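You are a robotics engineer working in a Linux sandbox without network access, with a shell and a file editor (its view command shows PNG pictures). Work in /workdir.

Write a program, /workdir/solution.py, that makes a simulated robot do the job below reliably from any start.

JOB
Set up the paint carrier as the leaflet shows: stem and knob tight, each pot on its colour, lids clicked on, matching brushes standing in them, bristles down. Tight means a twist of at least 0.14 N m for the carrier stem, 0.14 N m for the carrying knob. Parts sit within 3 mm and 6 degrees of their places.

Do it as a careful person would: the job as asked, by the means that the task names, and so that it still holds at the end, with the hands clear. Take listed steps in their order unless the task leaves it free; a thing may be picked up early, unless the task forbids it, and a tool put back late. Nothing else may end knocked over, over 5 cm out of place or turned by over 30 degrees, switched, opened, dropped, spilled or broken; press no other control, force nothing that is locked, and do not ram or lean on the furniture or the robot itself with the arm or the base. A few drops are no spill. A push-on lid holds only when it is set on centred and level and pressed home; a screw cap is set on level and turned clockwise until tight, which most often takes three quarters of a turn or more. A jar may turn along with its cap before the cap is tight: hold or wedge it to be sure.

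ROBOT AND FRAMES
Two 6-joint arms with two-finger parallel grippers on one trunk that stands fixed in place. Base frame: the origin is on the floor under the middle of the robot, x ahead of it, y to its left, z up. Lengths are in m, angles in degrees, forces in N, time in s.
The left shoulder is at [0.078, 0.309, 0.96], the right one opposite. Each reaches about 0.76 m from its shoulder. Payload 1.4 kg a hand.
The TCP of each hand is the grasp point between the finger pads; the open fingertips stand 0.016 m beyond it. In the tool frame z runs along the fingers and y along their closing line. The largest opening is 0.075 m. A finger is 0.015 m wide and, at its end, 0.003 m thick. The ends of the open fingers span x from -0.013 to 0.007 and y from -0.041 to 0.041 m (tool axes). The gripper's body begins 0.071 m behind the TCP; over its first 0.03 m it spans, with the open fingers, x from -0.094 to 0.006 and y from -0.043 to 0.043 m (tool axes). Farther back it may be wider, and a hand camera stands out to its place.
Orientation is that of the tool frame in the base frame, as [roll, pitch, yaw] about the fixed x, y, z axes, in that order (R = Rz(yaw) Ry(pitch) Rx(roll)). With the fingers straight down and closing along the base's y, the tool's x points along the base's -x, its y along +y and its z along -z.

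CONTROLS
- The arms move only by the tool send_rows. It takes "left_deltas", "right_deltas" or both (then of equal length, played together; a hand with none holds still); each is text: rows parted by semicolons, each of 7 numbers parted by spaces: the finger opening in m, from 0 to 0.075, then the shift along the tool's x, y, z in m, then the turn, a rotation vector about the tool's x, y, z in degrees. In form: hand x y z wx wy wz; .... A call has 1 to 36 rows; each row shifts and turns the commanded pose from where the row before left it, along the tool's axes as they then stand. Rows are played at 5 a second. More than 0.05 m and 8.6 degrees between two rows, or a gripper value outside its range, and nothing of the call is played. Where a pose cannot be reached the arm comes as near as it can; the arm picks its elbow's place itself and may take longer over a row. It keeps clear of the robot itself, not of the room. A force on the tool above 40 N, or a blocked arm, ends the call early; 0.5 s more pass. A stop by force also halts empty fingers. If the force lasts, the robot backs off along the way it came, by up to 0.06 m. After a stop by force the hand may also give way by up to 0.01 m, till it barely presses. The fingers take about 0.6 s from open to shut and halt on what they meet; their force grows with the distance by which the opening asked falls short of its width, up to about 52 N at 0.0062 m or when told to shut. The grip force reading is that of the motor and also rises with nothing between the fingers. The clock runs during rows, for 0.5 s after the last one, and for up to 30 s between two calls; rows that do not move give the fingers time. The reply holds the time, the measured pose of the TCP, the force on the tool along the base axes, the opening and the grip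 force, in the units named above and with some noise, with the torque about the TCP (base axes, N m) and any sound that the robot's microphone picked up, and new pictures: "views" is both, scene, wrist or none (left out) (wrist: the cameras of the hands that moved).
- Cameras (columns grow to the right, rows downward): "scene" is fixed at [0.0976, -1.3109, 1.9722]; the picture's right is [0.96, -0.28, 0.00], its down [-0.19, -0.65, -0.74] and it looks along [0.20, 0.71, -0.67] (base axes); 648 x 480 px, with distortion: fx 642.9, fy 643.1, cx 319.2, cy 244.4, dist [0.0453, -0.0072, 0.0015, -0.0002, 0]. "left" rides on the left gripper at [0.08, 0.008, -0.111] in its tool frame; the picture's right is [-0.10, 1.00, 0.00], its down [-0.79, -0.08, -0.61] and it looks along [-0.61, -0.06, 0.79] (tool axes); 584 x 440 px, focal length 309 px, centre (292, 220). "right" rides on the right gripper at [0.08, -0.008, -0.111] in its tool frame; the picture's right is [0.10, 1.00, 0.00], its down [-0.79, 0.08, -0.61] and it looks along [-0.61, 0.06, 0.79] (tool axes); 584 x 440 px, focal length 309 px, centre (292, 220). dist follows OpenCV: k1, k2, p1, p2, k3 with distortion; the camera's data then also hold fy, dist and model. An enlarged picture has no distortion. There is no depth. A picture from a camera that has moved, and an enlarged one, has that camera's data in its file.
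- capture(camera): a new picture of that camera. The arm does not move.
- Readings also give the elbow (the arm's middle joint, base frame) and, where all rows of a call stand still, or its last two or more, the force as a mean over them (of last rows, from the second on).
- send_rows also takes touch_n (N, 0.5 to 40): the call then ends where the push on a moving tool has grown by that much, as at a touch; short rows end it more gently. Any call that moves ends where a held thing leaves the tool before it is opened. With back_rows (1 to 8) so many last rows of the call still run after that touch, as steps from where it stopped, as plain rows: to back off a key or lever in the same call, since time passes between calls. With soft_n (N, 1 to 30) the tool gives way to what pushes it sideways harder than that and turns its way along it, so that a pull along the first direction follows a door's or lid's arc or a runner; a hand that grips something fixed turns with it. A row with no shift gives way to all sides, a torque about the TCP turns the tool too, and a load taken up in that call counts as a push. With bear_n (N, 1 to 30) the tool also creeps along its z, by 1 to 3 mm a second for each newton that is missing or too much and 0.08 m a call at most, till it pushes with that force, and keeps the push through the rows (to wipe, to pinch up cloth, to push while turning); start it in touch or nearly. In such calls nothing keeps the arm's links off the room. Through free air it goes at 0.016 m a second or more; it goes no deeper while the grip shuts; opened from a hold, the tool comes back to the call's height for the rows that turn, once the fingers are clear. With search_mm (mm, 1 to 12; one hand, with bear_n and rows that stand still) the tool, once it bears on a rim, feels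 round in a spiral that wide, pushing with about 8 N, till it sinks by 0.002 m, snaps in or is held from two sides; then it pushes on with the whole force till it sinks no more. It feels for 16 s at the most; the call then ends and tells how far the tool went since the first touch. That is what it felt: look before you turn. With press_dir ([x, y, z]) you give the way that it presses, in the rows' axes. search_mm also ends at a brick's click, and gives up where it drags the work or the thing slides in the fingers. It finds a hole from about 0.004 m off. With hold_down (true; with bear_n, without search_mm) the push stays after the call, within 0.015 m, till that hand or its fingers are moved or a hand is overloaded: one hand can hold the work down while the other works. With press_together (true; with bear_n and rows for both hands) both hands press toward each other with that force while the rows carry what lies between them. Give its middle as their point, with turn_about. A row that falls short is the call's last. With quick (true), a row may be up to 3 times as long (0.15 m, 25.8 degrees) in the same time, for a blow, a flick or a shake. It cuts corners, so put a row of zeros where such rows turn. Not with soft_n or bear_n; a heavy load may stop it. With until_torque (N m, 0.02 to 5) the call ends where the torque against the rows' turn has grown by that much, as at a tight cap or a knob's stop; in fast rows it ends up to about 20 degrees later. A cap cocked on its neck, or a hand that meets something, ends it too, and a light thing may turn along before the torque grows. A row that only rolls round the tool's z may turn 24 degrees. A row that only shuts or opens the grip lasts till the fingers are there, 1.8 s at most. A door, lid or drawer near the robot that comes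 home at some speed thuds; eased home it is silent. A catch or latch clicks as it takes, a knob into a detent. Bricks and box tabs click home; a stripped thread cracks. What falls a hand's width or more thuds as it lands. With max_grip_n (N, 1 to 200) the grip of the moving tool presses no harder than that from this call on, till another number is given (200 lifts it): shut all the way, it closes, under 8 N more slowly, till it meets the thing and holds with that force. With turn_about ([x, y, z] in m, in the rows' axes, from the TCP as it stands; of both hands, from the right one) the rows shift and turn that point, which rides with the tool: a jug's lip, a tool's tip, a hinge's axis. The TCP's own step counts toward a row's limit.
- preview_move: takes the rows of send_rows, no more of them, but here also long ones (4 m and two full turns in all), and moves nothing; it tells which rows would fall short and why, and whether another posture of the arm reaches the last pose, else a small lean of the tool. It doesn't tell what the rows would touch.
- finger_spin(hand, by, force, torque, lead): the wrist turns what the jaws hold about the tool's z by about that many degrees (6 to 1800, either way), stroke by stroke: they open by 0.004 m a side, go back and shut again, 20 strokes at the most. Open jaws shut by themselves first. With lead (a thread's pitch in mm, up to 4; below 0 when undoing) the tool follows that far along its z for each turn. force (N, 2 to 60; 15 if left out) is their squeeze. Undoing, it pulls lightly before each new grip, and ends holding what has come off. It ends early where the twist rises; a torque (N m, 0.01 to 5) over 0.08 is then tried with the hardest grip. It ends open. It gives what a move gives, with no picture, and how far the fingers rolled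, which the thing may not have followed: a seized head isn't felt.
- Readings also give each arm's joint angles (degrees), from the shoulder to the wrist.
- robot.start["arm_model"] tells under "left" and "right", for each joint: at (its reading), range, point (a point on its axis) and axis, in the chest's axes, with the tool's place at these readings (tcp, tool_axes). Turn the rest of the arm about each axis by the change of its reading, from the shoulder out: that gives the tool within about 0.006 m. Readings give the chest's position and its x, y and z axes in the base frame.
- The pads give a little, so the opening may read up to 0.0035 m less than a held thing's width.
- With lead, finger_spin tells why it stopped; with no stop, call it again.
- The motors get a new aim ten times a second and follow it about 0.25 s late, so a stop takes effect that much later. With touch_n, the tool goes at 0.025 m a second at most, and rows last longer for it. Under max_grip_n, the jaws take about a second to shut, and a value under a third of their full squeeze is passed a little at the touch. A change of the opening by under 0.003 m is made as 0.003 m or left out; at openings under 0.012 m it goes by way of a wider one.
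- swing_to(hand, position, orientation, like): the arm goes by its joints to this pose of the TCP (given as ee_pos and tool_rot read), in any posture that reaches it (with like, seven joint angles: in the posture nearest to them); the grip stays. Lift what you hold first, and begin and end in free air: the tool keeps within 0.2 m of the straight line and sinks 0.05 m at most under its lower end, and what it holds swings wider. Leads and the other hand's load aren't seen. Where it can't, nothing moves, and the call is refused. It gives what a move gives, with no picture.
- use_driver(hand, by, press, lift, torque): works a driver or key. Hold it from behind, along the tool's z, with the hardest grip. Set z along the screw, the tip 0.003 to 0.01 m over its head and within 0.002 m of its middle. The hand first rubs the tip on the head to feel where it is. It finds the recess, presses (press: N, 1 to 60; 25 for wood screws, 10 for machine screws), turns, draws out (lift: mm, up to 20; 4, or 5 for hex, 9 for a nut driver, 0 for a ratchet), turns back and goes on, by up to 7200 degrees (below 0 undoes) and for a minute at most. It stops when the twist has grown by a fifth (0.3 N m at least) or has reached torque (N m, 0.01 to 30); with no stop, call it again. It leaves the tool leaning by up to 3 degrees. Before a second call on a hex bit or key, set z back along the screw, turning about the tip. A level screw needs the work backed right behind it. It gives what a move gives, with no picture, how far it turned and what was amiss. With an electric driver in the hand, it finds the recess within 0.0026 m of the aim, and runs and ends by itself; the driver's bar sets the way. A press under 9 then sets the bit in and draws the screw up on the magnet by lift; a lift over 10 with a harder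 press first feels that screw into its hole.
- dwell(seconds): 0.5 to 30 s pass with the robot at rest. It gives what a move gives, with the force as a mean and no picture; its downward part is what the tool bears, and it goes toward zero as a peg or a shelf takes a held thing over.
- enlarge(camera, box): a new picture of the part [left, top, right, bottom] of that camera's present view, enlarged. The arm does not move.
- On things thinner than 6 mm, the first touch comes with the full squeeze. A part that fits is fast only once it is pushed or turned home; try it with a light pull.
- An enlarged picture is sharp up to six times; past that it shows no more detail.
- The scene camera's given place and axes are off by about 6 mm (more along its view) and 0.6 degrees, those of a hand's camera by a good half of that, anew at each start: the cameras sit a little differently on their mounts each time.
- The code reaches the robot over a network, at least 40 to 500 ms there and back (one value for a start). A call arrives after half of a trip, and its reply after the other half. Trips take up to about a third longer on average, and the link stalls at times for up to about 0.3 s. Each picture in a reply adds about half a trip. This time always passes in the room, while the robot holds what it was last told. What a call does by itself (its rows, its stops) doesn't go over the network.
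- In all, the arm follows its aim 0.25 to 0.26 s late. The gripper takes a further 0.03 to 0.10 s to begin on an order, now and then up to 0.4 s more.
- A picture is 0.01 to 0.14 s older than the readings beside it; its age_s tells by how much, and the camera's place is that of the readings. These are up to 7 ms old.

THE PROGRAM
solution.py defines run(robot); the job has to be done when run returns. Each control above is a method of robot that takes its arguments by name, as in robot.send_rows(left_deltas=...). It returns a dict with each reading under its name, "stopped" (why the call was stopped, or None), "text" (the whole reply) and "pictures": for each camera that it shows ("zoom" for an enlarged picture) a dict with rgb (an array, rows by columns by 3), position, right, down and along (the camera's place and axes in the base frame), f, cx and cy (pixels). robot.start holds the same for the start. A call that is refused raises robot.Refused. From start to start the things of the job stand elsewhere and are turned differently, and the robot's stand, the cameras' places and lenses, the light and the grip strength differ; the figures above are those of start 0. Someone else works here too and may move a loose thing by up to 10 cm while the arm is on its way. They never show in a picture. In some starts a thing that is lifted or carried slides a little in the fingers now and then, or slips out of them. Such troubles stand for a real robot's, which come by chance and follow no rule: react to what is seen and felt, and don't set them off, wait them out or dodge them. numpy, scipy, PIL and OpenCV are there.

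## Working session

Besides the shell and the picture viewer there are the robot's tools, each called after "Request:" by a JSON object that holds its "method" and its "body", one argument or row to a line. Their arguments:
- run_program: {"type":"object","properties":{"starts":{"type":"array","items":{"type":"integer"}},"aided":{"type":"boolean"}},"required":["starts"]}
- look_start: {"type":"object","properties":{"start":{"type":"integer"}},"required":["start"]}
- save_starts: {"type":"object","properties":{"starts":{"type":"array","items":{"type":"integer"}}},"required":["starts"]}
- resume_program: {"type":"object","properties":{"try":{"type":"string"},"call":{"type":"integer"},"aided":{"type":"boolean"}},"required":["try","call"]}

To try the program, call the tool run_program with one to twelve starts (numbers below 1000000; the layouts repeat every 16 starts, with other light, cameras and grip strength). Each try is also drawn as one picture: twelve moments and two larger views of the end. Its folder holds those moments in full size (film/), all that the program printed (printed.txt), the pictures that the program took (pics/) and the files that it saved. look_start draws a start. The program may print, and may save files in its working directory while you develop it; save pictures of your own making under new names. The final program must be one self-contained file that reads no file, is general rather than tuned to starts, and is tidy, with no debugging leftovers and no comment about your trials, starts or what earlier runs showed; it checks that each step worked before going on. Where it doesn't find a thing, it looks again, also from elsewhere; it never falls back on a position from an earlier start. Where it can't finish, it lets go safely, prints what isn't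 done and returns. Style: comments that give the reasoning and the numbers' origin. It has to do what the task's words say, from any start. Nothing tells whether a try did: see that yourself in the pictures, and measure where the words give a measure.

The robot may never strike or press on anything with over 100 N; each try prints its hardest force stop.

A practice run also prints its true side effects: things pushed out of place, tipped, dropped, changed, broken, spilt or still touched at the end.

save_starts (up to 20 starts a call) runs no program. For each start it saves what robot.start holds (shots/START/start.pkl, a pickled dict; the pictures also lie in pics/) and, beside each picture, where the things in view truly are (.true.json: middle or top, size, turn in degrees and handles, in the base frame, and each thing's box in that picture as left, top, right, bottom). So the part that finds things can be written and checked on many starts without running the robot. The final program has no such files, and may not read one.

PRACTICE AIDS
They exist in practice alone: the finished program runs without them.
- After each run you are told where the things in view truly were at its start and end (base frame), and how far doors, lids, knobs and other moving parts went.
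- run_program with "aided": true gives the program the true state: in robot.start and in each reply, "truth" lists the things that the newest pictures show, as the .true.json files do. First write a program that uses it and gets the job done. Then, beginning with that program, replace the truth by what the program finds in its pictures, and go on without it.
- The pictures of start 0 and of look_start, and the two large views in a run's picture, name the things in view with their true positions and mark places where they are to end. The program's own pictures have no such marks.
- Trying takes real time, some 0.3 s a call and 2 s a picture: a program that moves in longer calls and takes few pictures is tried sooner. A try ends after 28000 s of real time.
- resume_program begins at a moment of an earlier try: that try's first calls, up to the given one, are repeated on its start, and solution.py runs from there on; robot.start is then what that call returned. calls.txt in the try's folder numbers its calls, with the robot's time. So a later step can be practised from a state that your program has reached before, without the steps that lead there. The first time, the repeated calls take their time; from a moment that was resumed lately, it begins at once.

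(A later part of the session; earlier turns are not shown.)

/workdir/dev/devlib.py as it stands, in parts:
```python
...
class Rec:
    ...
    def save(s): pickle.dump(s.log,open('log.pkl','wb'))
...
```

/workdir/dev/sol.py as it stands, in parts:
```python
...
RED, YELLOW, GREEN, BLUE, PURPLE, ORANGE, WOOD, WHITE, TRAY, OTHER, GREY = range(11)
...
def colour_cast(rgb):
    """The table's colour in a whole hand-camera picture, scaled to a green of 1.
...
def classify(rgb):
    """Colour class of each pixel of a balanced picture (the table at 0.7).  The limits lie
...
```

```bash
cd /workdir; cat dev/src/20_vision.py
```

```text
# ======================================================================================
# The kit.  Every part is a solid of revolution; its frame sits at the middle of its
# foot (a brush: at the tip of the bristles) with z along the axis.  Sizes are in mm and
# come from outlines fitted to enlarged pictures of the parts.
# ======================================================================================

# Colour classes.  The paints are in the order of the wells, anticlockwise from above.
RED, YELLOW, GREEN, BLUE, PURPLE, ORANGE, WOOD, WHITE, TRAY, OTHER, GREY = range(11)
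# Which classes pass for which colour.  Metal, or white in the shade, may be any grey.
PASSES = np.eye(11, dtype=bool)
PASSES[GREY, [WHITE, TRAY, OTHER]] = True
PAINTS = (RED, YELLOW, GREEN, BLUE, PURPLE)
PAINT_NAMES = dict(zip(PAINTS, ("red", "yellow", "green", "blue", "purple")))

# Convex bodies as rings (radius, height).
PROFILES = {
    "base": [(102.3, 0), (104, 1.7), (104, 27), (103, 28)],
    "stem": [(12.5, 0), (14, 1.5), (14, 83), (13, 84)],
    "knob": [(11, 0), (14.5, 0.9), (17.4, 3.5), (19.4, 7.5), (20, 12), (20, 20), (19.3, 24),
             (17.1, 27.5), (13.8, 29.9), (10, 30.6)],
    "pot": [(23.6, 0), (24, 0.4), (24, 52.8), (23.3, 54)],
    "lid": [(27.3, 0), (27.3, 15.2), (26.5, 16)],
    "brush": [(3, 0), (4.5, 4), (5, 10), (5.3, 33.5), (5.4, 100), (4.8, 132), (3.4, 135), (0.5, 136)],
}
PROFILES = {kind: np.array(rings, float) * MM for kind, rings in PROFILES.items()}
BASE_TOP, WELL_FLOOR, WELL_CIRCLE = 0.028, 0.012, 0.068
WELL_MOUTH = (0.0247, 0.0270)
WELL_SPOT = (0.0169, 0.0122)
POT_MOUTH = (0.0225, 0.054)
LID_HOLE = (0.0063, 0.0105)
STUD = (0.004, 0.014)
UNDERSIDE_RINGS = {"stem": [0.0047], "knob": [0.0047], "pot": [0.0228], "lid": [0.0271, 0.025, 0.0078, 0.0063]}
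FERRULE = (0.016, 0.035)
LID_SEAT, POT_FLOOR = 0.041, 0.004
TRAY_FLOOR, TRAY_RIM = 0.004, 0.013
LEAFLET_SIZE = (0.425, 0.31, 0.08)      # an A3 sheet and the prop behind it
REST_STATIONS, REST_SIZE = (0.038, 0.108), (0.008, 0.022, 0.040)


def well_centre(paint):
    angle = paint * 2 * np.pi / len(PAINTS)
    return WELL_CIRCLE * np.array([np.cos(angle), np.sin(angle), 0.0])


class Part:
    """One part of the kit and what is believed about it."""

    def __init__(self, kind, colour):
        self.kind, self.colour = kind, colour
        self.radius, self.height = PROFILES[kind].max(axis=0)
        self.well = colour if colour in PAINTS else None
        self.state = "lost"     # lost, loose, held or fitted
        self.pose = None        # loose: in the world; held: in the hand's camera; fitted: in the base
        self.misses = 0         # pictures in a row that should have shown it and did not
        self.fast = False       # screwed tight, clicked on, or in a seat that needs neither
        self.searches = 0       # how often it had to be looked for
        self.tried = []         # the arms and grips that have been chosen for it

    def __str__(self):
        return f"{PAINT_NAMES[self.colour]} {self.kind}" if self.colour in PAINTS else self.kind

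    def seat(self, well=None):
        """Where the leaflet has this part, in the base's frame."""
        if self.kind in ("stem", "knob"):
            return shift(UP * (BASE_TOP + (self.kind == "knob") * PROFILES["stem"][-1, 1]))
        height = WELL_FLOOR + {"pot": 0.0, "lid": LID_SEAT, "brush": POT_FLOOR}[self.kind]
        return shift(well_centre(self.well if well is None else well) + height * UP)

    def solids(self, pose):
        out = [Cylinder(pose, self.radius, self.height)]
        if self.kind in ("base", "stem"):
            out.append(Cylinder(pose @ shift(UP * self.height), *STUD))
        return out

    def middle(self, pose):
        return place_of(pose) + pose[..., :3, 2] * self.height / 2

    def lowest(self, pose):
        return pose[2, 3] + np.min(PROFILES[self.kind] @ [-np.sin(tilt_of(pose)), pose[2, 2]])

    def skin(self, pose):
        """Points on the part's surface, about 0.012 m apart."""
        heights = np.linspace(0, self.height, 2 + int(self.height / 0.012))
        return apply(pose, np.vstack([circle(self.radius, z, 4 + int(self.radius / 0.0025)) for z in heights]))

    def balls(self, pose):
        points = self.skin(pose)
        return np.c_[points, np.zeros(len(points))]


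class Cylinder:
    def __init__(self, pose, radius, height):
        self.into = inverse(pose @ shift(UP * height / 2))
        self.radius, self.half = radius, height / 2

    def distance(self, points):
        p = apply(self.into, points)
        side, end = np.hypot(p[..., 0], p[..., 1]) - self.radius, np.abs(p[..., 2]) - self.half
        return np.hypot(np.maximum(side, 0), np.maximum(end, 0)) + np.minimum(np.maximum(side, end), 0)

    def hides(self, eye, points):
        """Which sight lines from the eye to the points pass through it (or within 1.5 mm)."""
        start = apply(self.into, eye[None])[0]
        way = apply(self.into, points) - start + 1e-9
        square = way[:, 0] ** 2 + way[:, 1] ** 2
        nearest = -(way[:, :2] @ start[:2]) / square
        chord = nearest ** 2 - (start[:2] @ start[:2] - (self.radius + 0.0015) ** 2) / square
        half_chord = np.sqrt(np.maximum(chord, 0))
        ends = (np.array([[-self.half], [self.half]]) - start[2]) / way[:, 2]
        enter = np.maximum(np.maximum(nearest - half_chord, ends.min(axis=0)), 0)
        leave = np.minimum(np.minimum(nearest + half_chord, ends.max(axis=0)), 0.997)
        return enter < leave


class Box:
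    def __init__(self, pose, size):
        self.into, self.half = inverse(pose), np.asarray(size) / 2

    def distance(self, points):
        out = np.abs(apply(self.into, points)) - self.half
        return length(np.maximum(out, 0)) + np.minimum(out.max(axis=-1), 0)

    def hides(self, eye, points):
        start = apply(self.into, eye[None])[0]
        way = apply(self.into, points) - start + 1e-9
        ends = np.array([(-self.half - start) / way, (self.half - start) / way])
        return np.maximum(ends.min(axis=0).max(axis=1), 0) < np.minimum(ends.max(axis=0).min(axis=1), 1)


class Balls:
    def __init__(self, centres, radii):
        self.centres, self.radii = centres, radii

    def distance(self, points):
        gaps = cdist(points.reshape(-1, 3), self.centres) - self.radii
        return gaps.min(axis=1).reshape(points.shape[:-1])

    def hides(self, eye, points):
        ways, centres = points - eye, self.centres - eye
        share = np.clip(ways @ centres.T / np.sum(ways ** 2, axis=1)[:, None], 0, 1)
        return np.any(length(share[..., None] * ways[:, None] - centres) < self.radii, axis=1)


# ======================================================================================
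# Vision.  A part is measured by laying its predicted outline on the edges in a picture.
# ======================================================================================

def colour_cast(rgb):
    """The table's colour in a whole hand-camera picture, scaled to a green of 1.

    The gripper's body fills the lower edge and is neutral grey, which takes out the
    camera's cast well enough to tell the bright neutral pixels from the pale blue trays."""
    body = np.median(rgb[385:430, 150:400].reshape(-1, 3), axis=0) + 1.0
    small = cv2.resize(rgb, None, fx=0.25, fy=0.25, interpolation=cv2.INTER_AREA).reshape(-1, 3)
    ratio = small / body
    neutral = (ratio.max(axis=1) > 1.6) & (np.ptp(ratio, axis=1) < 0.14 * ratio.max(axis=1))
    white = np.median(small[neutral], axis=0) if neutral.mean() > 0.03 else body * [1.02, 1, 0.95]
    return white / white[1]


def classify(rgb):
    """Colour class of each pixel of a balanced picture (the table at 0.7).  The limits lie
    in the gaps between the kit's clusters of hue and saturation."""
    hue, saturation, value = cv2.split(cv2.cvtColor(rgb, cv2.COLOR_RGB2HSV))
    label = np.full(hue.shape, OTHER, np.uint8)
    label[(saturation < 0.15) & (value > 0.33)] = WHITE
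    for colour, low, high, least, darkest in (
            (TRAY, 185, 226, 0.15, 0.25), (WOOD, 18, 50, 0.17, 0.2), (RED, -20, 10, 0.35, 0.08),
            (ORANGE, 10, 23, 0.45, 0.2), (ORANGE, 10, 30, 0.63, 0.2), (YELLOW, 41, 65, 0.42, 0.2),
            (YELLOW, 33, 65, 0.65, 0.08), (GREEN, 95, 165, 0.3, 0.06), (BLUE, 216, 244, 0.46, 0.08),
            (BLUE, 224, 244, 0.25, 0.2), (PURPLE, 250, 300, 0.3, 0.08)):
        label[((hue - low) % 360 < high - low) & (saturation > least) & (value > darkest)] = colour
    return label


class Picture:
    """A hand camera's picture, balanced and classified, with the hand masked out."""

    def __init__(self, shot, white, tool_in_camera, opening):
        self.f = shot["f"]
        self.centre = np.array([shot["cx"], shot["cy"]]) - 0.5
        self.rgb = cv2.GaussianBlur((shot["rgb"] * (0.7 / white)).astype(np.float32), (0, 0), 0.8)
        self.label = classify(self.rgb)
        blocks = [apply(tool_in_camera, block) for block in hand_blocks(opening)]
        self.above_palm, self.free = self.outside(blocks[:1]), self.outside(blocks)

    def outside(self, blocks):
        """Mask of the pixels that miss these convex blocks, by 1.5 mm at the fingertips."""
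        mask = np.ones(self.label.shape, np.uint8)
        for block in blocks:
            cv2.fillConvexPoly(mask, cv2.convexHull(self.project(block).astype(np.int32)), 0)
        rim = 2 * int(round(self.f / 100)) + 1
        return cv2.erode(mask, np.ones((rim, rim), np.uint8), borderValue=0)

    def grey(self):
        return np.clip(230 * self.rgb.mean(axis=2), 0, 255).astype(np.uint8)

    def project(self, points):
        """Pixels of points given in the camera's frame."""
        return self.centre + self.f * points[..., :2] / np.maximum(points[..., 2:], 0.005)

    def rays(self, pixels):
        slopes = (np.asarray(pixels, float) - self.centre) / self.f
        return np.concatenate([slopes, np.ones(slopes.shape[:-1] + (1,))], axis=-1)

    @staticmethod
    def at(image, pixels):
        columns = np.clip(np.rint(pixels[..., 0]), 0, image.shape[1] - 1).astype(int)
        return image[np.clip(np.rint(pixels[..., 1]), 0, image.shape[0] - 1).astype(int), columns]


class Outline:
    """The contours of a rigid group of parts, as points that a picture can be asked about.

    members: (part, its pose in the group's frame).  in_the_way: solids in the camera's frame.
    The camera looks in between the fingers, so these hide little of a part that they hold."""

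    def __init__(self, members, in_the_way, held=False):
        self.members, self.in_the_way, self.held = members, in_the_way, held

    @staticmethod
    def silhouette(rings, pose, colour, spacing):
        """Points on the silhouette of a convex body, spacing (an angle) apart."""
        cloud = apply(pose, np.vstack([circle(radius, height, 72) for radius, height in rings]))
        facing = aligned(np.eye(4), unit(cloud.mean(axis=0)))[:3, :3]
        seen = cloud @ facing
        flat = seen[:, :2] / np.maximum(seen[:, 2:], 0.005)
        hull = cv2.convexHull((1000 * flat).astype(np.float32), returnPoints=False)[:, 0]
        loop = cloud[np.r_[hull, hull[0]]]
        along = np.r_[0, np.cumsum(length(np.diff(unit(loop), axis=0)))]
        stations = np.linspace(0, along[-1], int(np.clip(along[-1] / spacing, 16, 200)), endpoint=False)
        points, ahead = (np.column_stack([np.interp(s, along, column) for column in loop.T])
                         for s in (stations, stations + 1e-4))
        outward = np.cross(ahead - points, points)
        outward *= np.sign(outward @ -cloud.mean(axis=0))[:, None]
        return points, outward, np.full(len(points), colour)

    @staticmethod
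    def rim(size, pose, colour, colour_inside, spacing, mouth=None):
        """Points on a circular edge that faces the camera, as far as they show through mouth."""
        eye = place_of(inverse(pose))
        count = int(np.clip(2 * np.pi * size[0] / length(eye) / spacing, 10, 90))
        points = circle(*size, count)
        shown = np.full(count, eye[2] - size[1] > 0.15 * length(eye))
        if mouth is not None:
            passing = points + (eye - points) * (mouth[1] - size[1]) / (eye[2] - size[1])
            shown &= length(passing[:, :2]) < mouth[0] - 0.002
        tangents = np.cross(UP, points[shown]) @ pose[:3, :3].T
        points = apply(pose, points[shown])
        outward = np.cross(points, tangents) * (1 if colour_inside else -1)
        return points, outward, np.full(len(points), colour)

    def curves(self, part, pose, spacing):
        points, outward, colour = self.silhouette(PROFILES[part.kind], pose, part.colour, spacing)
        if part.kind == "brush":
            # The bristles have the colour of wood; the shiny ferrule has none of its own.
            section = np.searchsorted(FERRULE, apply(inverse(pose), points)[:, 2])
            colour[section == 0] = WOOD
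            points, outward, colour = points[section != 1], outward[section != 1], colour[section != 1]
        yield points, outward, colour
        if part.kind == "base":
            filled = {other.well for other, _ in self.members}
            for paint in set(PAINTS) - filled:
                well = pose @ shift(well_centre(paint))
                yield self.rim(WELL_MOUTH, well, WOOD, False, spacing)
                yield self.rim(WELL_SPOT, well, paint, True, spacing, WELL_MOUTH)
        elif part.kind == "pot":
            yield self.rim(POT_MOUTH, pose, part.colour, True, spacing)
        elif part.kind == "lid":
            yield self.rim(LID_HOLE, pose, WHITE, False, spacing, (0.018, part.height))

    def points(self, picture, pose):
        """Visible contour points (camera frame), their normals in the picture, the colour on
        their inner side, and the share of the contour that is visible."""
        placed = [(part, pose @ local) for part, local in self.members]
        solids = [(part, solid) for part, at in placed for solid in part.solids(at)]
        shown = picture.above_palm if self.held else picture.free
        found, total = [], 0
        for part, at in placed:
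            points, outward, colour = map(np.concatenate, zip(*self.curves(part, at, 4.0 / picture.f)))
            total += len(points)
            keep = np.flatnonzero((points[:, 2] > 0.02) & (picture.at(shown, picture.project(points)) > 0))
            for solid in self.in_the_way + [solid for owner, solid in solids if owner is not part]:
                keep = keep[~solid.hides(np.zeros(3), points[keep])]
            found.append((points[keep], outward[keep], colour[keep]))
        points, outward, colour = map(np.concatenate, zip(*found))
        return points, unit(outward[:, :2]), colour, len(points) / total

    def slide(self, picture, pose, spread):
        """Rough fit: slides the outline over the picture to where the colours agree best.
        spread is the covariance of the pose.  Gives the agreement (0 to 1) and the new pose."""
        points, normal, colour, _ = self.points(picture, pose)
        if len(points) < 8:
            return 0.0, pose
        every = 1 + len(points) // 160
        points, normal, colour = points[::every], normal[::every], colour[::every]
        moves = pixel_motion(picture, np.tile(points.mean(axis=0), (2, 1)), np.eye(2), pose)
        doubt = moves @ spread @ moves.T + 0.5 * np.eye(2)
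        reach = np.clip(3 * np.sqrt(np.diag(doubt)), 3, 110)
        step = max(1.0, reach.max() / 18)
        axes = [step * np.arange(-(r // step), r // step + 1) for r in reach]
        offsets = np.stack(np.meshgrid(*axes), axis=-1).reshape(-1, 2)
        pixels = picture.project(points) + offsets[:, None]
        sides = np.array([pixels + way * (1.5 + step / 2) * normal for way in (-1, 1)])
        inner, outer = PASSES[colour, picture.at(picture.label, sides)]
        # In front of its own colour, a part shows only by its brightness.
        contrast = np.ptp(picture.at(picture.rgb[..., 1], sides), axis=0)
        agreement = np.mean(inner * np.where(outer, np.clip(8 * contrast, 0.3, 0.6), 1.0), axis=1)
        best = np.argmax(agreement - 0.003 * np.sum(offsets @ inverse(doubt) * offsets, axis=1))
        return agreement[best], nudge(pose, spread @ moves.T @ np.linalg.solve(doubt, offsets[best]))

    def fit(self, pictures, guess, spread, rough=False):
        """The match of the outline to the edges of all pictures, or None.  A rough guess
        may be off in size and shape, too, so its edges are first sought farther away."""
        _, pose = self.slide(pictures[0], guess, spread)
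        if length(place_of(pose) - place_of(guess)) > 0.004:
            _, pose = self.slide(pictures[0], pose, spread / 9)
        return self.refine(pictures, pose, guess, spread, rough * (16.0, 16.0, 12.0, 9.0) + (6.0, 4.0, 2.5, 2.0))

    def refine(self, pictures, pose, guess, spread, reaches):
        """Fine fit in rounds, each of which seeks the edges within so many pixels."""
        stiffness = inverse(spread)
        for reach in reaches:
            rows, gaps, scale, total = [], [], [], 0
            for picture in pictures:
                points, normal, colour, _ = self.points(picture, pose)
                if len(points):
                    zoom = np.sqrt(picture.f / pictures[0].f)
                    gap, valid = self.edges(picture, picture.project(points), normal, colour, reach, zoom)
                    rows.append(pixel_motion(picture, points, normal, pose)[valid])
                    gaps.append(gap[valid])
                    scale.append(np.full(valid.sum(), zoom * reach / 3.5))
                    total += len(points)
            if sum(map(len, gaps)) < 8:
                return None
            rows, gaps, scale = map(np.concatenate, (rows, gaps, scale))
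            twist, pull = np.zeros(6), stiffness @ difference(guess, pose)
            for softness in (3, 1.5, 1, 1):
                # Cauchy weights; an edge point is good to about 0.6 px, neighbours not independent.
                weight = 1 / (1 + ((gaps - rows @ twist) / (softness * scale)) ** 2) / 0.6 ** 2
                information = (rows.T * weight) @ rows
                twist = np.linalg.solve(information + stiffness, (rows.T * weight) @ gaps + pull)
            pose, left = nudge(pose, twist), gaps - rows @ twist
        return Match(pose, information, (rows.T * weight) @ left, np.sum(np.abs(left) < 2 * scale) / total, total)

    def edges(self, picture, pixels, normal, colour, reach, zoom):
        """Distance along each normal to the nearest clear edge with the right colour inside.
        An enlarged picture is probed in steps that are zoom times as long."""
        offsets = 0.5 * np.arange(-int(2 * reach) - 6, int(2 * reach) + 7)
        probes = (pixels[:, None] + zoom * normal[:, None] * offsets[:, None]).astype(np.float32)
        rgb = cv2.remap(picture.rgb, probes[..., 0], probes[..., 1], cv2.INTER_CUBIC,
                        borderMode=cv2.BORDER_REPLICATE)
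        contrast = length(np.gradient(rgb, 0.5, axis=1))
        label = picture.at(picture.label, probes)
        # A held part mirrors the dark hand.
        own = PASSES[colour[:, None], label] | self.held & (label == OTHER)
        before, here, after = contrast[:, 5:-7], contrast[:, 6:-6], contrast[:, 7:-5]
        score = np.sqrt(np.minimum(here, 0.15)) * np.exp(-0.5 * (offsets[6:-6] / reach) ** 2)
        score *= (here >= before) & (here > after) & (here > 0.015 * zoom) & (own[:, :-12] | own[:, 2:-10])
        score *= np.where(label[:, 11:-1] == colour[:, None], 0.45, 1.0)
        index = np.arange(len(pixels)), score.argmax(axis=1)
        bend = np.minimum(before[index] - 2 * here[index] + after[index], -1e-9)
        gap = offsets[6 + index[1]] + 0.25 * np.clip((before[index] - after[index]) / bend, -1, 1)
        return zoom * gap, score[index] > 0


class StrayOutline(Outline):
    """The outline of a part that may lie anyhow, with the marks that tell its two ends apart."""

    def curves(self, part, pose, spacing):
        curves = list(super().curves(part, pose, spacing))
        curves += [self.rim((radius, 0.0), pose @ turn("x", np.pi), part.colour, False, spacing)
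                   for radius in UNDERSIDE_RINGS.get(part.kind, ())]
        if part.kind == "stem":
            stud = self.silhouette([(STUD[0], part.height), (STUD[0], part.height + STUD[1])], pose, GREY, spacing)
            shown = ~part.solids(pose)[0].hides(np.zeros(3), stud[0])
            curves.append([column[shown] for column in stud])
        return [(points, outward, np.where(colour == WHITE, GREY, colour)) for points, outward, colour in curves]


class Match:
    """A fitted pose (camera frame), what the edges alone say about a twist of it (information
    and gradient), the share of the outline's points that lie on an edge, and their count."""

    def __init__(self, pose, information, gradient, support, count):
        self.pose, self.information, self.gradient = pose, information, gradient
        self.support, self.count = support, count

    def shared_errors(self, part, focal):
        """Covariance of the errors that all edge points have in common.  Sheen (0.1 mm) and blur
        (0.2 px) change the seeming size, and so the depth; the round knob hardly shows its tilt."""
        sight = part.middle(self.pose)
        depth = sight * (0.002 + (0.1 * MM + 0.2 * length(sight) / focal) / max(part.radius, 0.025))
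        tilt = {"base": 0.2, "knob": 4.0}.get(part.kind, 0.7) * DEG
        to_foot = lever(place_of(self.pose) - sight)
        return to_foot @ block_diag(np.eye(3) * tilt ** 2,
                                    np.eye(3) * (0.0012 * length(sight)) ** 2 + np.outer(depth, depth)) @ to_foot.T


def tip_shows(picture, part, pose):
    """A brush's handle looks much the same either way round, or leaning along the line of sight,
    so most of one of three lines along the near side of its bristles has to be seen as well."""
    sides = pose @ turn("z", heading(place_of(inverse(pose))) + np.array([-45, 0, 45]) * DEG)
    label = picture.at(picture.label, picture.project(apply(sides, np.linspace([4, 0, 1], [4, 0, 13], 7) * MM)))
    return part.kind != "brush" or np.mean(label == WOOD, axis=1).max() > 0.5


def best_of(matches):
    return max(filter(None, matches), key=lambda match: match.support, default=None)


def pixel_motion(picture, points, directions, pose):
    """How far each point's pixel moves along its direction for a twist of the pose."""
    slope = np.c_[directions, -np.sum(directions * points[:, :2], axis=1) / points[:, 2]]
    slope *= picture.f / points[:, 2:]
    return np.c_[np.cross(points - place_of(pose), slope), slope]
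```

```bash
cd /workdir; cat dev/src/40_arm.py; cat dev/src/60_survey.py; cat runs/053_start279/printed.txt | head -40
```

```text
# ======================================================================================
# One arm: its readings, its true pose as the filter has it, its moves and its pictures.
# ======================================================================================

MOST_ROWS = 36
# Paces as (shift, turn) a row; the control allows 0.05 m and 8.6 degrees.
BRISK, STEADY, SLOW = (0.03, 6.5 * DEG), (0.01, 5 * DEG), (0.003, 3 * DEG)
SOFTEST, STIFFEST = 1000.0, 5000.0      # N/m: how the push grows as the command goes on past a touch
TOUCH = 5.0                             # N upward; in free air the joints' friction feigns up to 3
# Radians per N m.  The wrist joints give about 0.1; less is taken, so as never to overdo it.
WRIST_GIVE = np.array([0, 0, 0, 0.07, 0.07, 0.07])


class Setback(Exception):
    """A step did not work out; the message says what was seen or felt."""


class Stopped(Setback):
    """The robot ended a move early; the message has its reason."""


class Arm:
    def __init__(self, robot, side, world):
        self.robot, self.side, self.sign, self.world = robot, side, SIDES[side], world
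        self.holding, self.latest, self.heard = None, None, ""
        self.load_doubt = 0.0           # how far the held part may have slid since it was last seen
        self.casts, self.calibrated = [], False
        self.slack = np.zeros(6)        # side of the gear play that each joint rests on, -1 to 1
        self.take_readings(robot.start)
        self.aim = self.read            # the commanded joint angles
        self.grip = WIDE_OPEN           # the commanded opening
        shot = robot.start["pictures"][side]
        self.focal = shot["f"]
        self.nominal_mount = inverse(forward(self.sign, self.read)) @ camera_pose(shot)

    def take_readings(self, reply):
        pose = shift(reply[self.side + "_ee_pos"])
        pose[:3, :3] = Rotation.from_euler("xyz", reply[self.side + "_tool_rot"], degrees=True).as_matrix()
        self.read = joints_for(self.sign, pose)
        self.weight = weight_torques(self.sign, self.read)
        self.opening = reply[self.side + "_opening"]
        self.force = np.array(reply.get(self.side + "_mean force", reply[self.side + "_contact_force"]))
        self.torque = np.array(reply[self.side + "_torque"])

    # ---- from readings to the truth; errors may be a stack of the filter's unknowns -------

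    def joint_errors(self, errors):
        out = errors[..., ZERO] + errors[..., PLAY] * (PLAY_BY_WEIGHT * np.tanh(self.weight / 0.1)
                                                       - PLAY_BY_TRAVEL * self.slack)
        out[..., 1:5] += errors[..., SAG] * self.weight[1:5]
        return out

    def foot(self, errors):
        """Carries the base frame of this arm's readings into the world."""
        at = shoulder(self.sign)
        return nudge(shift(at - USUAL_TABLE_HEIGHT * UP), errors[..., FOOT]) @ shift(-at)

    def pose_at(self, joints, errors=None):
        """The tool's true pose when the joints read like this."""
        errors = self.world.errors[self.side] if errors is None else errors
        pose = self.foot(errors) @ forward(self.sign, joints + self.joint_errors(errors))
        return pose @ nudge(np.eye(4), errors[..., LEFTOVER])

    def joints_at(self, pose):
        """What the joints read when the tool truly is at this pose."""
        errors = self.world.errors[self.side]
        own = inverse(self.foot(errors)) @ pose @ inverse(nudge(np.eye(4), errors[LEFTOVER]))
        return joints_for(self.sign, own) - self.joint_errors(errors)

    def tool(self):
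        return self.pose_at(self.read)

    def mount(self, errors=None):
        errors = self.world.errors[self.side] if errors is None else errors
        return nudge(self.nominal_mount, errors[..., MOUNT])

    def camera(self, errors=None):
        return self.pose_at(self.read, errors) @ self.mount(errors)

    def load_pose(self):
        return self.camera() @ self.holding.pose

    def hold(self):
        """The tool's pose in the frame of the part that it holds."""
        return inverse(self.mount() @ self.holding.pose)

    def links(self, joints):
        centres, radii = link_balls(self.sign, joints)
        return apply(self.foot(self.world.errors[self.side]), centres), radii

    def body(self, frame=np.eye(4)):
        """The whole arm as a rough solid, for the other arm to keep away from."""
        centres, radii = self.links(self.read)
        hand = apply(self.tool(), np.array([[-0.01, 0, -0.02], [-0.045, 0, -0.09], [0.05, 0, -0.12]]))
        return Balls(apply(inverse(frame), np.r_[centres, hand]), np.r_[radii, 0.06, 0.08, 0.06] + 0.01)

    # ---- moves -----------------------------------------------------------------------

    def play(self, path=(), rest=0, **options):
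        """Command these joint angles, one a row, then rest for some rows.  Gives the reply."""
        path = [self.aim, *path]
        path += path[-1:] * rest
        for first in range(0, len(path) - 1, MOST_ROWS):
            reply = self.send(np.array(path[first:first + MOST_ROWS + 1]), options)
            if reply["stopped"]:
                break
        return reply

    def send(self, path, options):
        poses = forward(self.sign, path)
        steps = difference(inverse(poses[:-1]) @ poses[1:], np.eye(4))
        rows = "; ".join(" ".join(f"{value:.6f}" for value in (self.grip, *step[3:], *step[:3] / DEG))
                         for step in steps)
        before = self.read
        try:
            reply = self.robot.send_rows(**{self.side + "_deltas": rows}, **options)
        except self.robot.Refused as refusal:
            raise Setback(f"a move was refused: {refusal}") from None
        self.heard += str(reply.get("heard", ""))
        for arm in self.world.arms:
            arm.take_readings(reply)
        for step in np.diff(path, axis=0) + (self.read - before - path[-1] + path[0]) / len(steps):
            self.slack = np.clip(self.slack + step / PLAY_BY_TRAVEL.max(), -1, 1)
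        self.aim = path[-1]
        fell_short = any("out of reach" in key for key in reply)
        if fell_short or reply["stopped"]:
            self.aim = self.read
        elif "bear_n" in options:
            # The robot has crept down by itself; the push tells how deep the command now lies.
            sunk = poses[-1, 2, 3] - forward(self.sign, self.read)[2, 3] + 2 * self.force[2] / (SOFTEST + STIFFEST)
            self.aim = joints_for(self.sign, raised(poses[-1], -sunk))
        if reply["stopped"]:
            raise Stopped(reply["stopped"])
        if fell_short and np.ptp(path, axis=0).any():
            raise Setback(f"the {self.side} arm could not reach a pose")
        return reply

    def follow(self, path, pace, rest=0, **options):
        """Command a dense path of joint angles at a pace, with a gentle start and end."""
        steps = difference(forward(self.sign, path[1:]), forward(self.sign, path[:-1]))
        effort = np.max([length(steps[:, 3:]) / pace[0], length(steps[:, :3]) / pace[1],
                         np.abs(np.diff(path, axis=0)).max(axis=1) / (1.5 * pace[1])], axis=0)
        along = np.r_[0, np.cumsum(effort + 1e-9)]
        count = np.arange(int(np.ceil(min(along[-1] + 2, 3 * along[-1]))))
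        stations = np.cumsum(np.minimum(np.minimum(count, count[::-1]) + 1, 3))
        stations = stations * along[-1] / stations[-1]
        rows = np.column_stack([np.interp(stations, along, column) for column in path.T])
        return self.play(rows, rest, **options)

    def glide(self, goal, pace=STEADY, rest=0, **options):
        """Take the command to a pose on a straight line."""
        start = self.pose_at(self.aim)
        path = self.joints_at(nudge(start, np.linspace(0, 1, 12)[:, None] * difference(goal, start)))
        if joint_room(path).min() < min(joint_room(self.aim), 0) - 0.1 * DEG:
            raise Setback(f"a straight move lies outside the {self.side} arm's range")
        return self.follow(path, pace, rest, **options)

    def correct(self, goal, pace=STEADY, rest=0, **options):
        """Move the command by what the tool still lacks to a pose, which takes out the trailing."""
        return self.glide(nudge(self.pose_at(self.aim), difference(goal, self.tool())), pace, rest, **options)

    def settle(self, goal, within):
        """Correct till the tool, or the foot of its load, is this near to its goal sideways, and twice
        that in height, or till it comes down on something.  The soft joints overshoot a small step,
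        so each is 0.6 of what is lacking."""
        for _ in range(6):
            lack = difference(goal, self.tool())
            gap = lack[3:] if self.holding is None else place_of(goal @ inverse(self.hold()) - self.load_pose())
            if max(length(gap[:2]), abs(gap[2]) / 2) < within and length(lack[:3]) < 1 * DEG:
                break
            if self.force[2] > 2 * TOUCH and lack[5] < 0:
                break
            if length(lack[3:]) > 0.005 or length(lack[:3]) > 3 * DEG:
                self.correct(goal, rest=1)
            else:
                self.play([self.joints_at(nudge(self.pose_at(self.aim), 0.6 * lack))], rest=2)

    def set_fingers(self, opening, **options):
        self.grip = float(np.clip(opening, 0, WIDE_OPEN))
        self.play(rest=1, **options)

    # ---- pictures --------------------------------------------------------------------

    def still_shot(self):
        """At rest, a picture's camera place is within 2 mm of the last readings."""
        shot = self.robot.capture(camera=self.side)["pictures"][self.side]
        if length(shot["position"] - place_of(forward(self.sign, self.read) @ self.nominal_mount)) > 0.003:
            self.play(rest=4)
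            shot = self.robot.capture(camera=self.side)["pictures"][self.side]
        return shot

    def pictures(self, close_up=None):
        """A picture, and an enlarged one of the part of it that shows the points close_up."""
        shots = [self.still_shot()]
        # A camera keeps its cast, and its first pictures, of the base, show much bare table.
        if len(self.casts) < 12:
            self.casts.append(colour_cast(shots[0]["rgb"]))
        white = np.median(self.casts, axis=0) * np.percentile(shots[0]["rgb"][..., 1], 75)
        settings = white, inverse(self.mount()), self.opening
        whole = Picture(shots[0], *settings)
        if close_up is not None:
            pixels = whole.project(apply(inverse(self.camera()), close_up))
            size = np.array(whole.label.shape[::-1])
            low, high = np.clip([pixels.min(axis=0) - 14, pixels.max(axis=0) + 14], 0, size).astype(int)
            if 0.05 < ((high - low) / size).min() and ((high - low) / size).max() < 0.7:
                reply = self.robot.enlarge(camera=self.side, box=[*low.tolist(), *high.tolist()])
                return [whole, Picture(reply["pictures"]["zoom"], *settings)]
        return [whole]

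    def look(self, close_up=None):
        """Take pictures and learn from them.  Gives the parts that they confirm."""
        self.latest = self.pictures(close_up)
        return self.world.observe(self, self.latest)


def camera_pose(shot):
    pose = shift(shot["position"])
    pose[:3, :3] = Rotation.from_matrix(np.c_[shot["right"], shot["down"], shot["along"]]).as_matrix()
    return pose


# ======================================================================================
# Finding things.
# ======================================================================================

# Spots whose views cover all of the table that the left arm can reach; the right arm's mirror them.
SWEEP = np.array([[0.42, 0.0, 0], [0.27, 0.0, 0], [0.27, 0.25, 0], [0.27, 0.5, 0], [0.42, 0.55, 0],
                  [0.44, 0.27, 0], [0.62, 0.45, 0], [0.64, 0.2, 0], [0.56, -0.04, 0]])
# The kit is laid out on both sides of the base; spots for the left side, from the base.
BESIDE_BASE = np.array([[-0.08, 0.22, 0], [-0.08, 0.40, 0], [0.05, 0.42, 0], [0.05, 0.22, 0],
                        [0.19, 0.24, 0], [0.20, 0.42, 0]])


def go_to_view(arm, spot, attempt=0):
    """Take the camera over a spot; each further attempt is from another side.  False if it cannot."""
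    take_over(arm)
    poses = viewpoints(arm, spot)
    if len(poses):
        for pose in poses[spread_out(arm.joints_at(poses), attempt + 3)[attempt:]]:
            if route(arm, arm.joints_at(pose), arm.opening) is not None:
                travel(arm, pose)
                return True
    return False


def look_at(arm, spot, attempt=0):
    return arm.look() if go_to_view(arm, spot, attempt) else []


def spread_out(joints, count):
    """Indices of postures that differ as much as they can, beginning with the first."""
    chosen = [0]
    while len(chosen) < count:
        chosen.append(int(np.argmax(cdist(joints, joints[chosen]).min(axis=1))))
    return chosen


def nearest_arm(world, spot):
    return min(world.arms, key=lambda arm: length((spot - shoulder(arm.sign))[:2]))


def calibrate(arm):
    """Look at the base with very different wrist postures, which sorts out the joints' errors.
    Unless half of the six further views bear out the first, all that they taught is dropped."""
    world, base = arm.world, arm.world.base
    before = copy.deepcopy((world.errors, world.spread, base.state, base.pose))
    spots = list(SWEEP * [1, arm.sign, 1]) if base.pose is None else [place_of(base.pose)]
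    if not any(base in look_at(arm, spot, base.searches + attempt) for attempt in range(3) for spot in spots):
        base.searches += 1
        raise Setback(f"the {arm.side} camera does not find the carrier's base")
    spot = base.middle(base.pose)
    poses = viewpoints(arm, spot)
    # The leaflet stands behind the base and is not mapped yet.
    poses = poses[place_of(poses)[:, 0] < spot[0] + 0.02]
    waiting = list(poses[spread_out(arm.joints_at(poses), 7)[1:]]) if len(poses) else []
    agreeing = 0
    while waiting:
        waiting.sort(key=lambda pose: -length(arm.joints_at(pose) - arm.read))
        travel(arm, waiting.pop())
        agreeing += base in arm.look()
    if agreeing < 3:
        world.errors, world.spread, base.state, base.pose = before
        base.searches += 1
        raise Setback(f"the {arm.side} camera's views of the base disagree")
    arm.calibrated = True


def leaflet_views(arm):
    """Three pictures across the base, from places 0.08 m apart and clear of the shoulder."""
    views, centre = [], place_of(arm.world.base.pose)
    for aside, height in ((0.14, 0.22), (0.20, 0.27), (0.26, 0.22)):
        spot = np.array([max(centre[0] - 0.04, 0.36), centre[1] + aside * arm.sign, height])
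        pose = tool_pose(spot, heading(centre + [0.3, 0, 0] - spot), 50 * DEG)
        if joint_room(arm.joints_at(pose)) > JOINT_SPARE and route(arm, arm.joints_at(pose), 0) is not None:
            travel(arm, pose)
            arm.look()
            views.append((arm.latest[0], arm.camera()))
    return views


def survey(world):
    """Calibrate both arms, then map the leaflet, the parts, the trays and the brush rests."""
    views = []
    for arm in world.arms:
        calibrate(arm)
        views += leaflet_views(arm)
    points = printed_points(views)
    behind = points - place_of(world.base.pose)
    leaflet = sheet_through(points[(behind[:, 0] > 0.05) & (length(behind) < 0.6) & (points[:, 2] > 0.012)])
    world.fixtures[1:] = [leaflet] if leaflet else []

    world.sought.update(world.parts)
    for arm in reversed(world.arms):
        for spot in place_of(world.base.pose) + BESIDE_BASE * [1, arm.sign, 1]:
            if go_to_view(arm, spot):
                arm.look()
                world.ground.add(arm.latest[0], arm.camera(), world.solids() + world.fixtures)
    for attempt, arm, spot in itertools.product(range(2), world.arms, SWEEP):
        if any(part.state == "lost" for part in world.parts):
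            look_at(arm, spot * [1, arm.sign, 1], attempt)
    found = [part for part in world.parts if part.state == "loose"]
    world.ground.finish(np.vstack([part.skin(part.pose) for part in found]))
    for part in found:
        world.ground_part(part)
    for brush in world.brushes:
        if brush in found and brush.middle(brush.pose)[2] > TRAY_FLOOR + brush.radius + 0.003:
            along = shift(place_of(brush.pose) * [1, 1, 0]) @ turn("z", heading(brush.pose[:3, 2]))
            world.fixtures += [Box(along @ shift([station, 0, 0]), REST_SIZE) for station in REST_STATIONS]
    world.surveyed = True
Setback: the right camera's views of the base disagree
Setback: the right camera's views of the base disagree
Setback: the right camera's views of the base disagree
Setback: the right camera's views of the base disagree
Setback: the right camera's views of the base disagree
Setback: the right camera does not find the carrier's base
Setback: the right camera's views of the base disagree
Setback: the right camera's views of the base disagree
Setback: the right camera's views of the base disagree
Setback: the right camera does not find the carrier's base
Setback: the right camera's views of the base disagree
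Setback: the right camera does not find the carrier's base
Setback: the right camera's views of the base disagree
Setback: the right camera does not find the carrier's base
Setback: the right camera's views of the base disagree
Setback: the right camera's views of the base disagree
Setback: the right camera's views of the base disagree
Setback: the right camera's views of the base disagree
Setback: the right camera's views of the base disagree
Setback: the right camera does not find the carrier's base
Not done: stem, knob, red pot, yellow pot, green pot, blue pot, purple pot, lid, lid, lid, lid, lid, red brush, yellow brush, green brush, blue brush, purple brush
```

```bash
cd /workdir; cat dev/devlib.py | head -60; cat dev/col.py | head -40; cat > dev/lab.py <<'EOF'
import sys, glob
from devlib import *
from PIL import Image
COL = np.array([[255,0,0],[255,255,0],[0,200,0],[0,0,255],[160,0,200],[255,128,0],[150,100,50],[255,255,255],[120,200,230],[0,0,0]],np.uint8)
files = sys.argv[1:]
rows=[]
for f in files:
    rgb=np.array(Image.open(f).convert("RGB"))
    cast=colour_cast(rgb)
    white=cast*np.percentile(rgb[...,1],75)
    b=cv2.GaussianBlur((rgb*(0.7/white)).astype(np.float32),(0,0),0.8)
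    print(f,cast.round(3),white.round(1),np.median(rgb[385:430,150:400].reshape(-1,3),axis=0),(rgb>=253).mean(axis=(0,1)).round(2))
    rows.append(np.hstack([rgb,COL[classify(b)]]))
Image.fromarray(np.vstack(rows)).save("dev/m.png")
EOF
cd /workdir; python dev/lab.py runs/053_start279/pics/004_right.png runs/053_start279/pics/009_right.png runs/053_start279/pics/014_right.png
```

```text
import sys,pickle,time,traceback,os,copy,zlib,glob; sys.path.insert(0,'/workdir/dev')
import sol
from sol import *
np.set_printoptions(linewidth=200,suppress=True,precision=2)
LOG=[None]; ROB=[None]
class Rec:
    def __init__(s,robot):
        s.r=robot; s.start=robot.start; s.log=[('start',{},s.strip(robot.start))]; s.Refused=robot.Refused; s.last=robot.start
        for d in 'pws': os.makedirs(d,exist_ok=True)
    def strip(s,r): return {k:v for k,v in r.items() if k!='pictures'}
    def __getattr__(s,n):
        def f(**k):
            r=getattr(s.r,n)(**k)
            if r.get('pictures'): pickle.dump({c:{**p,'rgb':cv2.imencode('.png',p['rgb'],[cv2.IMWRITE_PNG_COMPRESSION,1])[1]} for c,p in r['pictures'].items()},open('p/%04d.pkl'%len(s.log),'wb'))
            s.log.append((n,k,s.strip(r)))
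            if 'left_ee_pos' in r or 'right_ee_pos' in r: s.last={**s.last,**r}
            return r
        return f
    def save(s): pickle.dump(s.log,open('log.pkl','wb'))
def shots(run,n): return {c:{**p,'rgb':cv2.imdecode(p['rgb'],1)} for c,p in pickle.load(open(run+'/p/%04d.pkl'%n,'rb')).items()}
def note(*a):
    r=ROB[0]
    if r is None: return print(*a)
    if LOG[0] is None: LOG[0]=open('notes.txt','w')
    print('[%d %.0fs]'%(len(r.log)-1,r.last.get('time',0)),*a,file=LOG[0]); LOG[0].flush()
def draw(W,arm,pic):
    im=np.clip(pic.rgb[...,::-1]*255,0,255).astype(np.uint8).copy()
    for p in W.parts:
        if p.state=='loose' or p.state=='fitted' and p.kind=='brush': T=inverse(arm.camera())@W.pose_of(p); o=W.outline(arm,W.members(p))
        elif p is arm.holding: T=p.pose; o=Outline([(p,np.eye(4))],[],True)
        else: continue
        if T[2,3]<-0.1 or length(T[:3,3])>0.7: continue
        for u in pic.project(o.points(pic,T)[0]): cv2.circle(im,(int(u[0]*16),int(u[1]*16)),10,(0,0,255) if p.misses else (255,0,255) if p.state=='held' else (255,255,0),-1,cv2.LINE_AA,4)
    return im
def dump(W,name):
    keep=[(a.robot,getattr(a,'latest',None)) for a in W.arms]; pts=W.ground.points; W.ground.points=None
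    for a in W.arms: a.robot=a.latest=None
    open(name,'wb').write(zlib.compress(pickle.dumps(W),1)); W.ground.points=pts
    for a,k in zip(W.arms,keep): a.robot,a.latest=k
def load(name):
    b=open(name,'rb').read(); W=pickle.loads(zlib.decompress(b) if b[0]==0x78 else b); W.ground.points=Ground().points
    for p in W.parts:
        for k,v in Part(p.kind,p.colour).__dict__.items():
            if not hasattr(p,k) or k in('radius','height'): setattr(p,k,v)
    for k,v in World().__dict__.items():
        if not hasattr(W,k): setattr(W,k,v)
    W.sought=set(W.sought)
    for a in W.arms: a.__dict__.setdefault('heard',''); a.__dict__.setdefault('calibrated',len(W.sought)>1); a.__dict__.setdefault('casts',[np.array([1.005,1,.95])]*12); a.__dict__.setdefault('load_doubt',.0003)
    return W
_look=Arm.look
def look(self,close_up=None):
    n=len(ROB[0].log); dump(self.world,'w/%04d.pkl'%n)
    t=time.process_time(); seen=_look(self,close_up); W=self.world; lost=[str(p) for p in W.parts if p.state=='lost']
    note('look',n,self.side,'%.2f'%(time.process_time()-t),'seen',len(seen),'base' if W.base in seen else '','LOAD-UNSEEN' if self.holding is not None and self.holding not in seen else '',('lost',lost if len(lost)<3 else len(lost)) if lost else '',[str(p) for p in W.parts if p.misses] or '')
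    return seen
Arm.look=look
USUAL=('_ee_pos','_tool_rot','_force','force','_torque','_opening','angles','_elbow','z of','position','axes','time','text','pictures','truth','real','so far')
def extra(r): return {k:v for k,v in r.items() if not k.endswith(USUAL) and v and not k.startswith('stopped ')}
_send=Arm.send
def send(self,path,options):
import cv2,numpy as np,pickle
np.set_printoptions(linewidth=200,suppress=True,precision=2)
H=np.zeros((100,360))
rows=[]
for s in range(16):
    d=pickle.load(open(f'shots/{s}/start.pkl','rb'))['pictures']
    for c in ('left','right'):
        im=cv2.GaussianBlur(d[c]['rgb'].astype(np.float32),(0,0),0.8)
        body=np.median(im[385:430,150:400].reshape(-1,3),0); a=im/body*body.mean()
        mx=a.max(2);mn=a.min(2); g=(mx>1.8*body.mean())&(mx-mn<0.14*mx); w=np.median(im[g],0)
        rows.append(np.r_[s,body[1],body[[0,2]]/body[1],w[1],w[[0,2]]/w[1],g.mean()])
        h,sa,v=cv2.split(cv2.cvtColor((im/w*.7).astype(np.float32),cv2.COLOR_RGB2HSV))
        gr=np.hypot(cv2.Sobel(sa,-1,1,0),cv2.Sobel(sa,-1,0,1)); m=(v>.15)&(gr<.25)
        H+=np.histogram2d(sa[m],h[m],[100,360],[[0,1],[0,360]])[0]
rows=np.array(rows); print(rows.min(0),rows.max(0)); r=rows[:,5:7]/rows[:,2:4]; print(r.mean(0),r.std(0),r.min(0),r.max(0),(rows[:,4]/rows[:,1]).min(),(rows[:,4]/rows[:,1]).max())
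im=cv2.applyColorMap(np.clip(np.log1p(H)*30,0,255).astype(np.uint8),cv2.COLORMAP_JET); im=cv2.resize(im,None,fx=4,fy=4,interpolation=0)
for h in range(0,360,20): cv2.line(im,(h*4,0),(h*4,400),(255,255,255),1); cv2.putText(im,str(h),(h*4+2,395),0,.4,(255,255,255))
for s in range(0,100,20): cv2.line(im,(0,s*4),(1440,s*4),(255,255,255),1)
cv2.imwrite('dev/m.png',im)
runs/053_start279/pics/004_right.png [1.05 1.   0.92] [261.8 249.  229.8] [84. 81. 79.] [0.36 0.22 0.12]
runs/053_start279/pics/009_right.png [1.01 1.   0.94] [256.  254.  238.9] [67. 65. 63.] [0.43 0.33 0.21]
runs/053_start279/pics/014_right.png [1.04 1.   0.93] [254.3 244.  227.5] [84. 80. 78.] [0.3  0.17 0.11]
```

View /workdir/dev/m.png

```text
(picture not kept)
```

```bash
cd /workdir; cat > /tmp/e.py <<'EOF'
import glob,re,numpy as np,cv2
rows=[]
for d in sorted(glob.glob('runs/0[45]*_start*')):
    if int(d[5:8])<43: continue
    for c in('left','right'):
        fs=sorted(glob.glob(d+'/pics/*_%s.png'%c))[1:8]
        if not fs: continue
        ims=[cv2.imread(f)[...,::-1] for f in fs]
        rows.append((np.mean([(i[...,0]>=253).mean() for i in ims]),np.mean([np.percentile(i[...,1],75) for i in ims]),np.mean([np.median(i[385:430,150:400,1]) for i in ims]),
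          np.mean([((i[...,0]>=252)&(i[...,2]<205)).mean() for i in ims]),d[5:],c))
rows.sort()
print(len(rows))
for r in rows[-14:]+sorted(rows,key=lambda r:r[1])[:6]: print('%.3f %.0f %.0f %.4f %s %s'%r)
print(np.percentile([r[1] for r in rows],[0,5,25,50,75,95,100]))
EOF
python /tmp/e.py; cat > /tmp/f.py <<'EOF'
import sys; sys.path.insert(0,'dev')
from devlib import *
for f in ['004','009','014']:
    rgb=cv2.imread(f'runs/053_start279/pics/{f}_right.png')[...,::-1].copy()
    white=colour_cast(rgb)*np.percentile(rgb[...,1],75)
    b=cv2.GaussianBlur((rgb*(0.7/white)).astype(np.float32),(0,0),0.8)
    l=classify(b); h,s,v=cv2.split(cv2.cvtColor(b,cv2.COLOR_RGB2HSV))
    m=(l==OTHER)&(v>0.6)&(h<90)
    print(m.sum(),np.percentile(rgb[m],[2,50,98],axis=0).T,np.percentile(h[m],[2,50,98]),np.percentile(s[m],[2,50,98]),np.percentile(v[m],[2,50,98]))
EOF
python /tmp/f.py; grep -n "WOOD\|\.label\|WHITE\|TRAY\b" dev/src/*.py | grep -v "^dev/src/20"
```

```text
177
0.042 200 47 0.0056 047_start249 right
0.044 200 56 0.0046 043_start211 left
0.045 205 56 0.0017 043_start203 left
0.057 211 48 0.0042 046_start236 left
0.057 210 48 0.0042 050_start236 left
0.066 201 61 0.0033 051_start260 left
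0.071 197 55 0.0217 043_start205 left
0.081 193 51 0.0349 045_start219 right
0.082 194 51 0.0357 044_start219 right
0.096 219 60 0.0157 047_start251 right
0.096 219 60 0.0156 050_start251 right
0.106 220 63 0.0353 047_start248 right
0.225 241 67 0.0434 047_start254 left
0.377 247 74 0.0513 053_start279 right
0.000 144 33 0.0000 051_start262 right
0.000 151 38 0.0002 053_start271 left
0.000 152 41 0.0000 044_start220 left
0.000 153 42 0.0000 043_start201 left
0.000 153 43 0.0000 045_start230 left
0.001 155 40 0.0000 045_start230 right
[144.         159.91428571 169.85714286 181.         189.85714286
 206.6        247.        ]
13878 [[248. 255. 255.]
 [227. 244. 255.]
 [160. 182. 194.]] [50.15 62.1  75.68] [0.17 0.19 0.26] [0.64 0.68 0.71]
7523 [[242. 255. 255.]
 [224. 251. 255.]
 [169. 189. 202.]] [33.57 57.64 62.71] [0.16 0.21 0.26] [0.63 0.7  0.7 ]
6469 [[226. 255. 255.]
 [195. 241. 253.]
 [137. 181. 196.]] [33.08 56.46 68.26] [0.16 0.21 0.32] [0.62 0.7  0.72]
dev/src/30_world.py:41:        self.base, self.stem, self.knob = Part("base", WOOD), Part("stem", WOOD), Part("knob", ORANGE)
dev/src/30_world.py:43:        self.lids = [Part("lid", WHITE) for _ in PAINTS]
dev/src/30_world.py:285:            label = picture.at(picture.label, picture.project(points))
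dev/src/30_world.py:338:    mask = ((picture.label == part.colour) & (picture.free > 0)).astype(np.uint8)
dev/src/35_ground.py:29:        label = picture.at(picture.label, pixels[keep])
dev/src/35_ground.py:30:        self.votes[keep] += 1.0 * (label == TRAY) - 1.0 * (label == WHITE)
dev/src/40_arm.py:205:            size = np.array(whole.label.shape[::-1])
dev/src/62_strays.py:38:        nearby = cv2.blur(np.float32(picture.label == self.part.colour), (21, 21))
```

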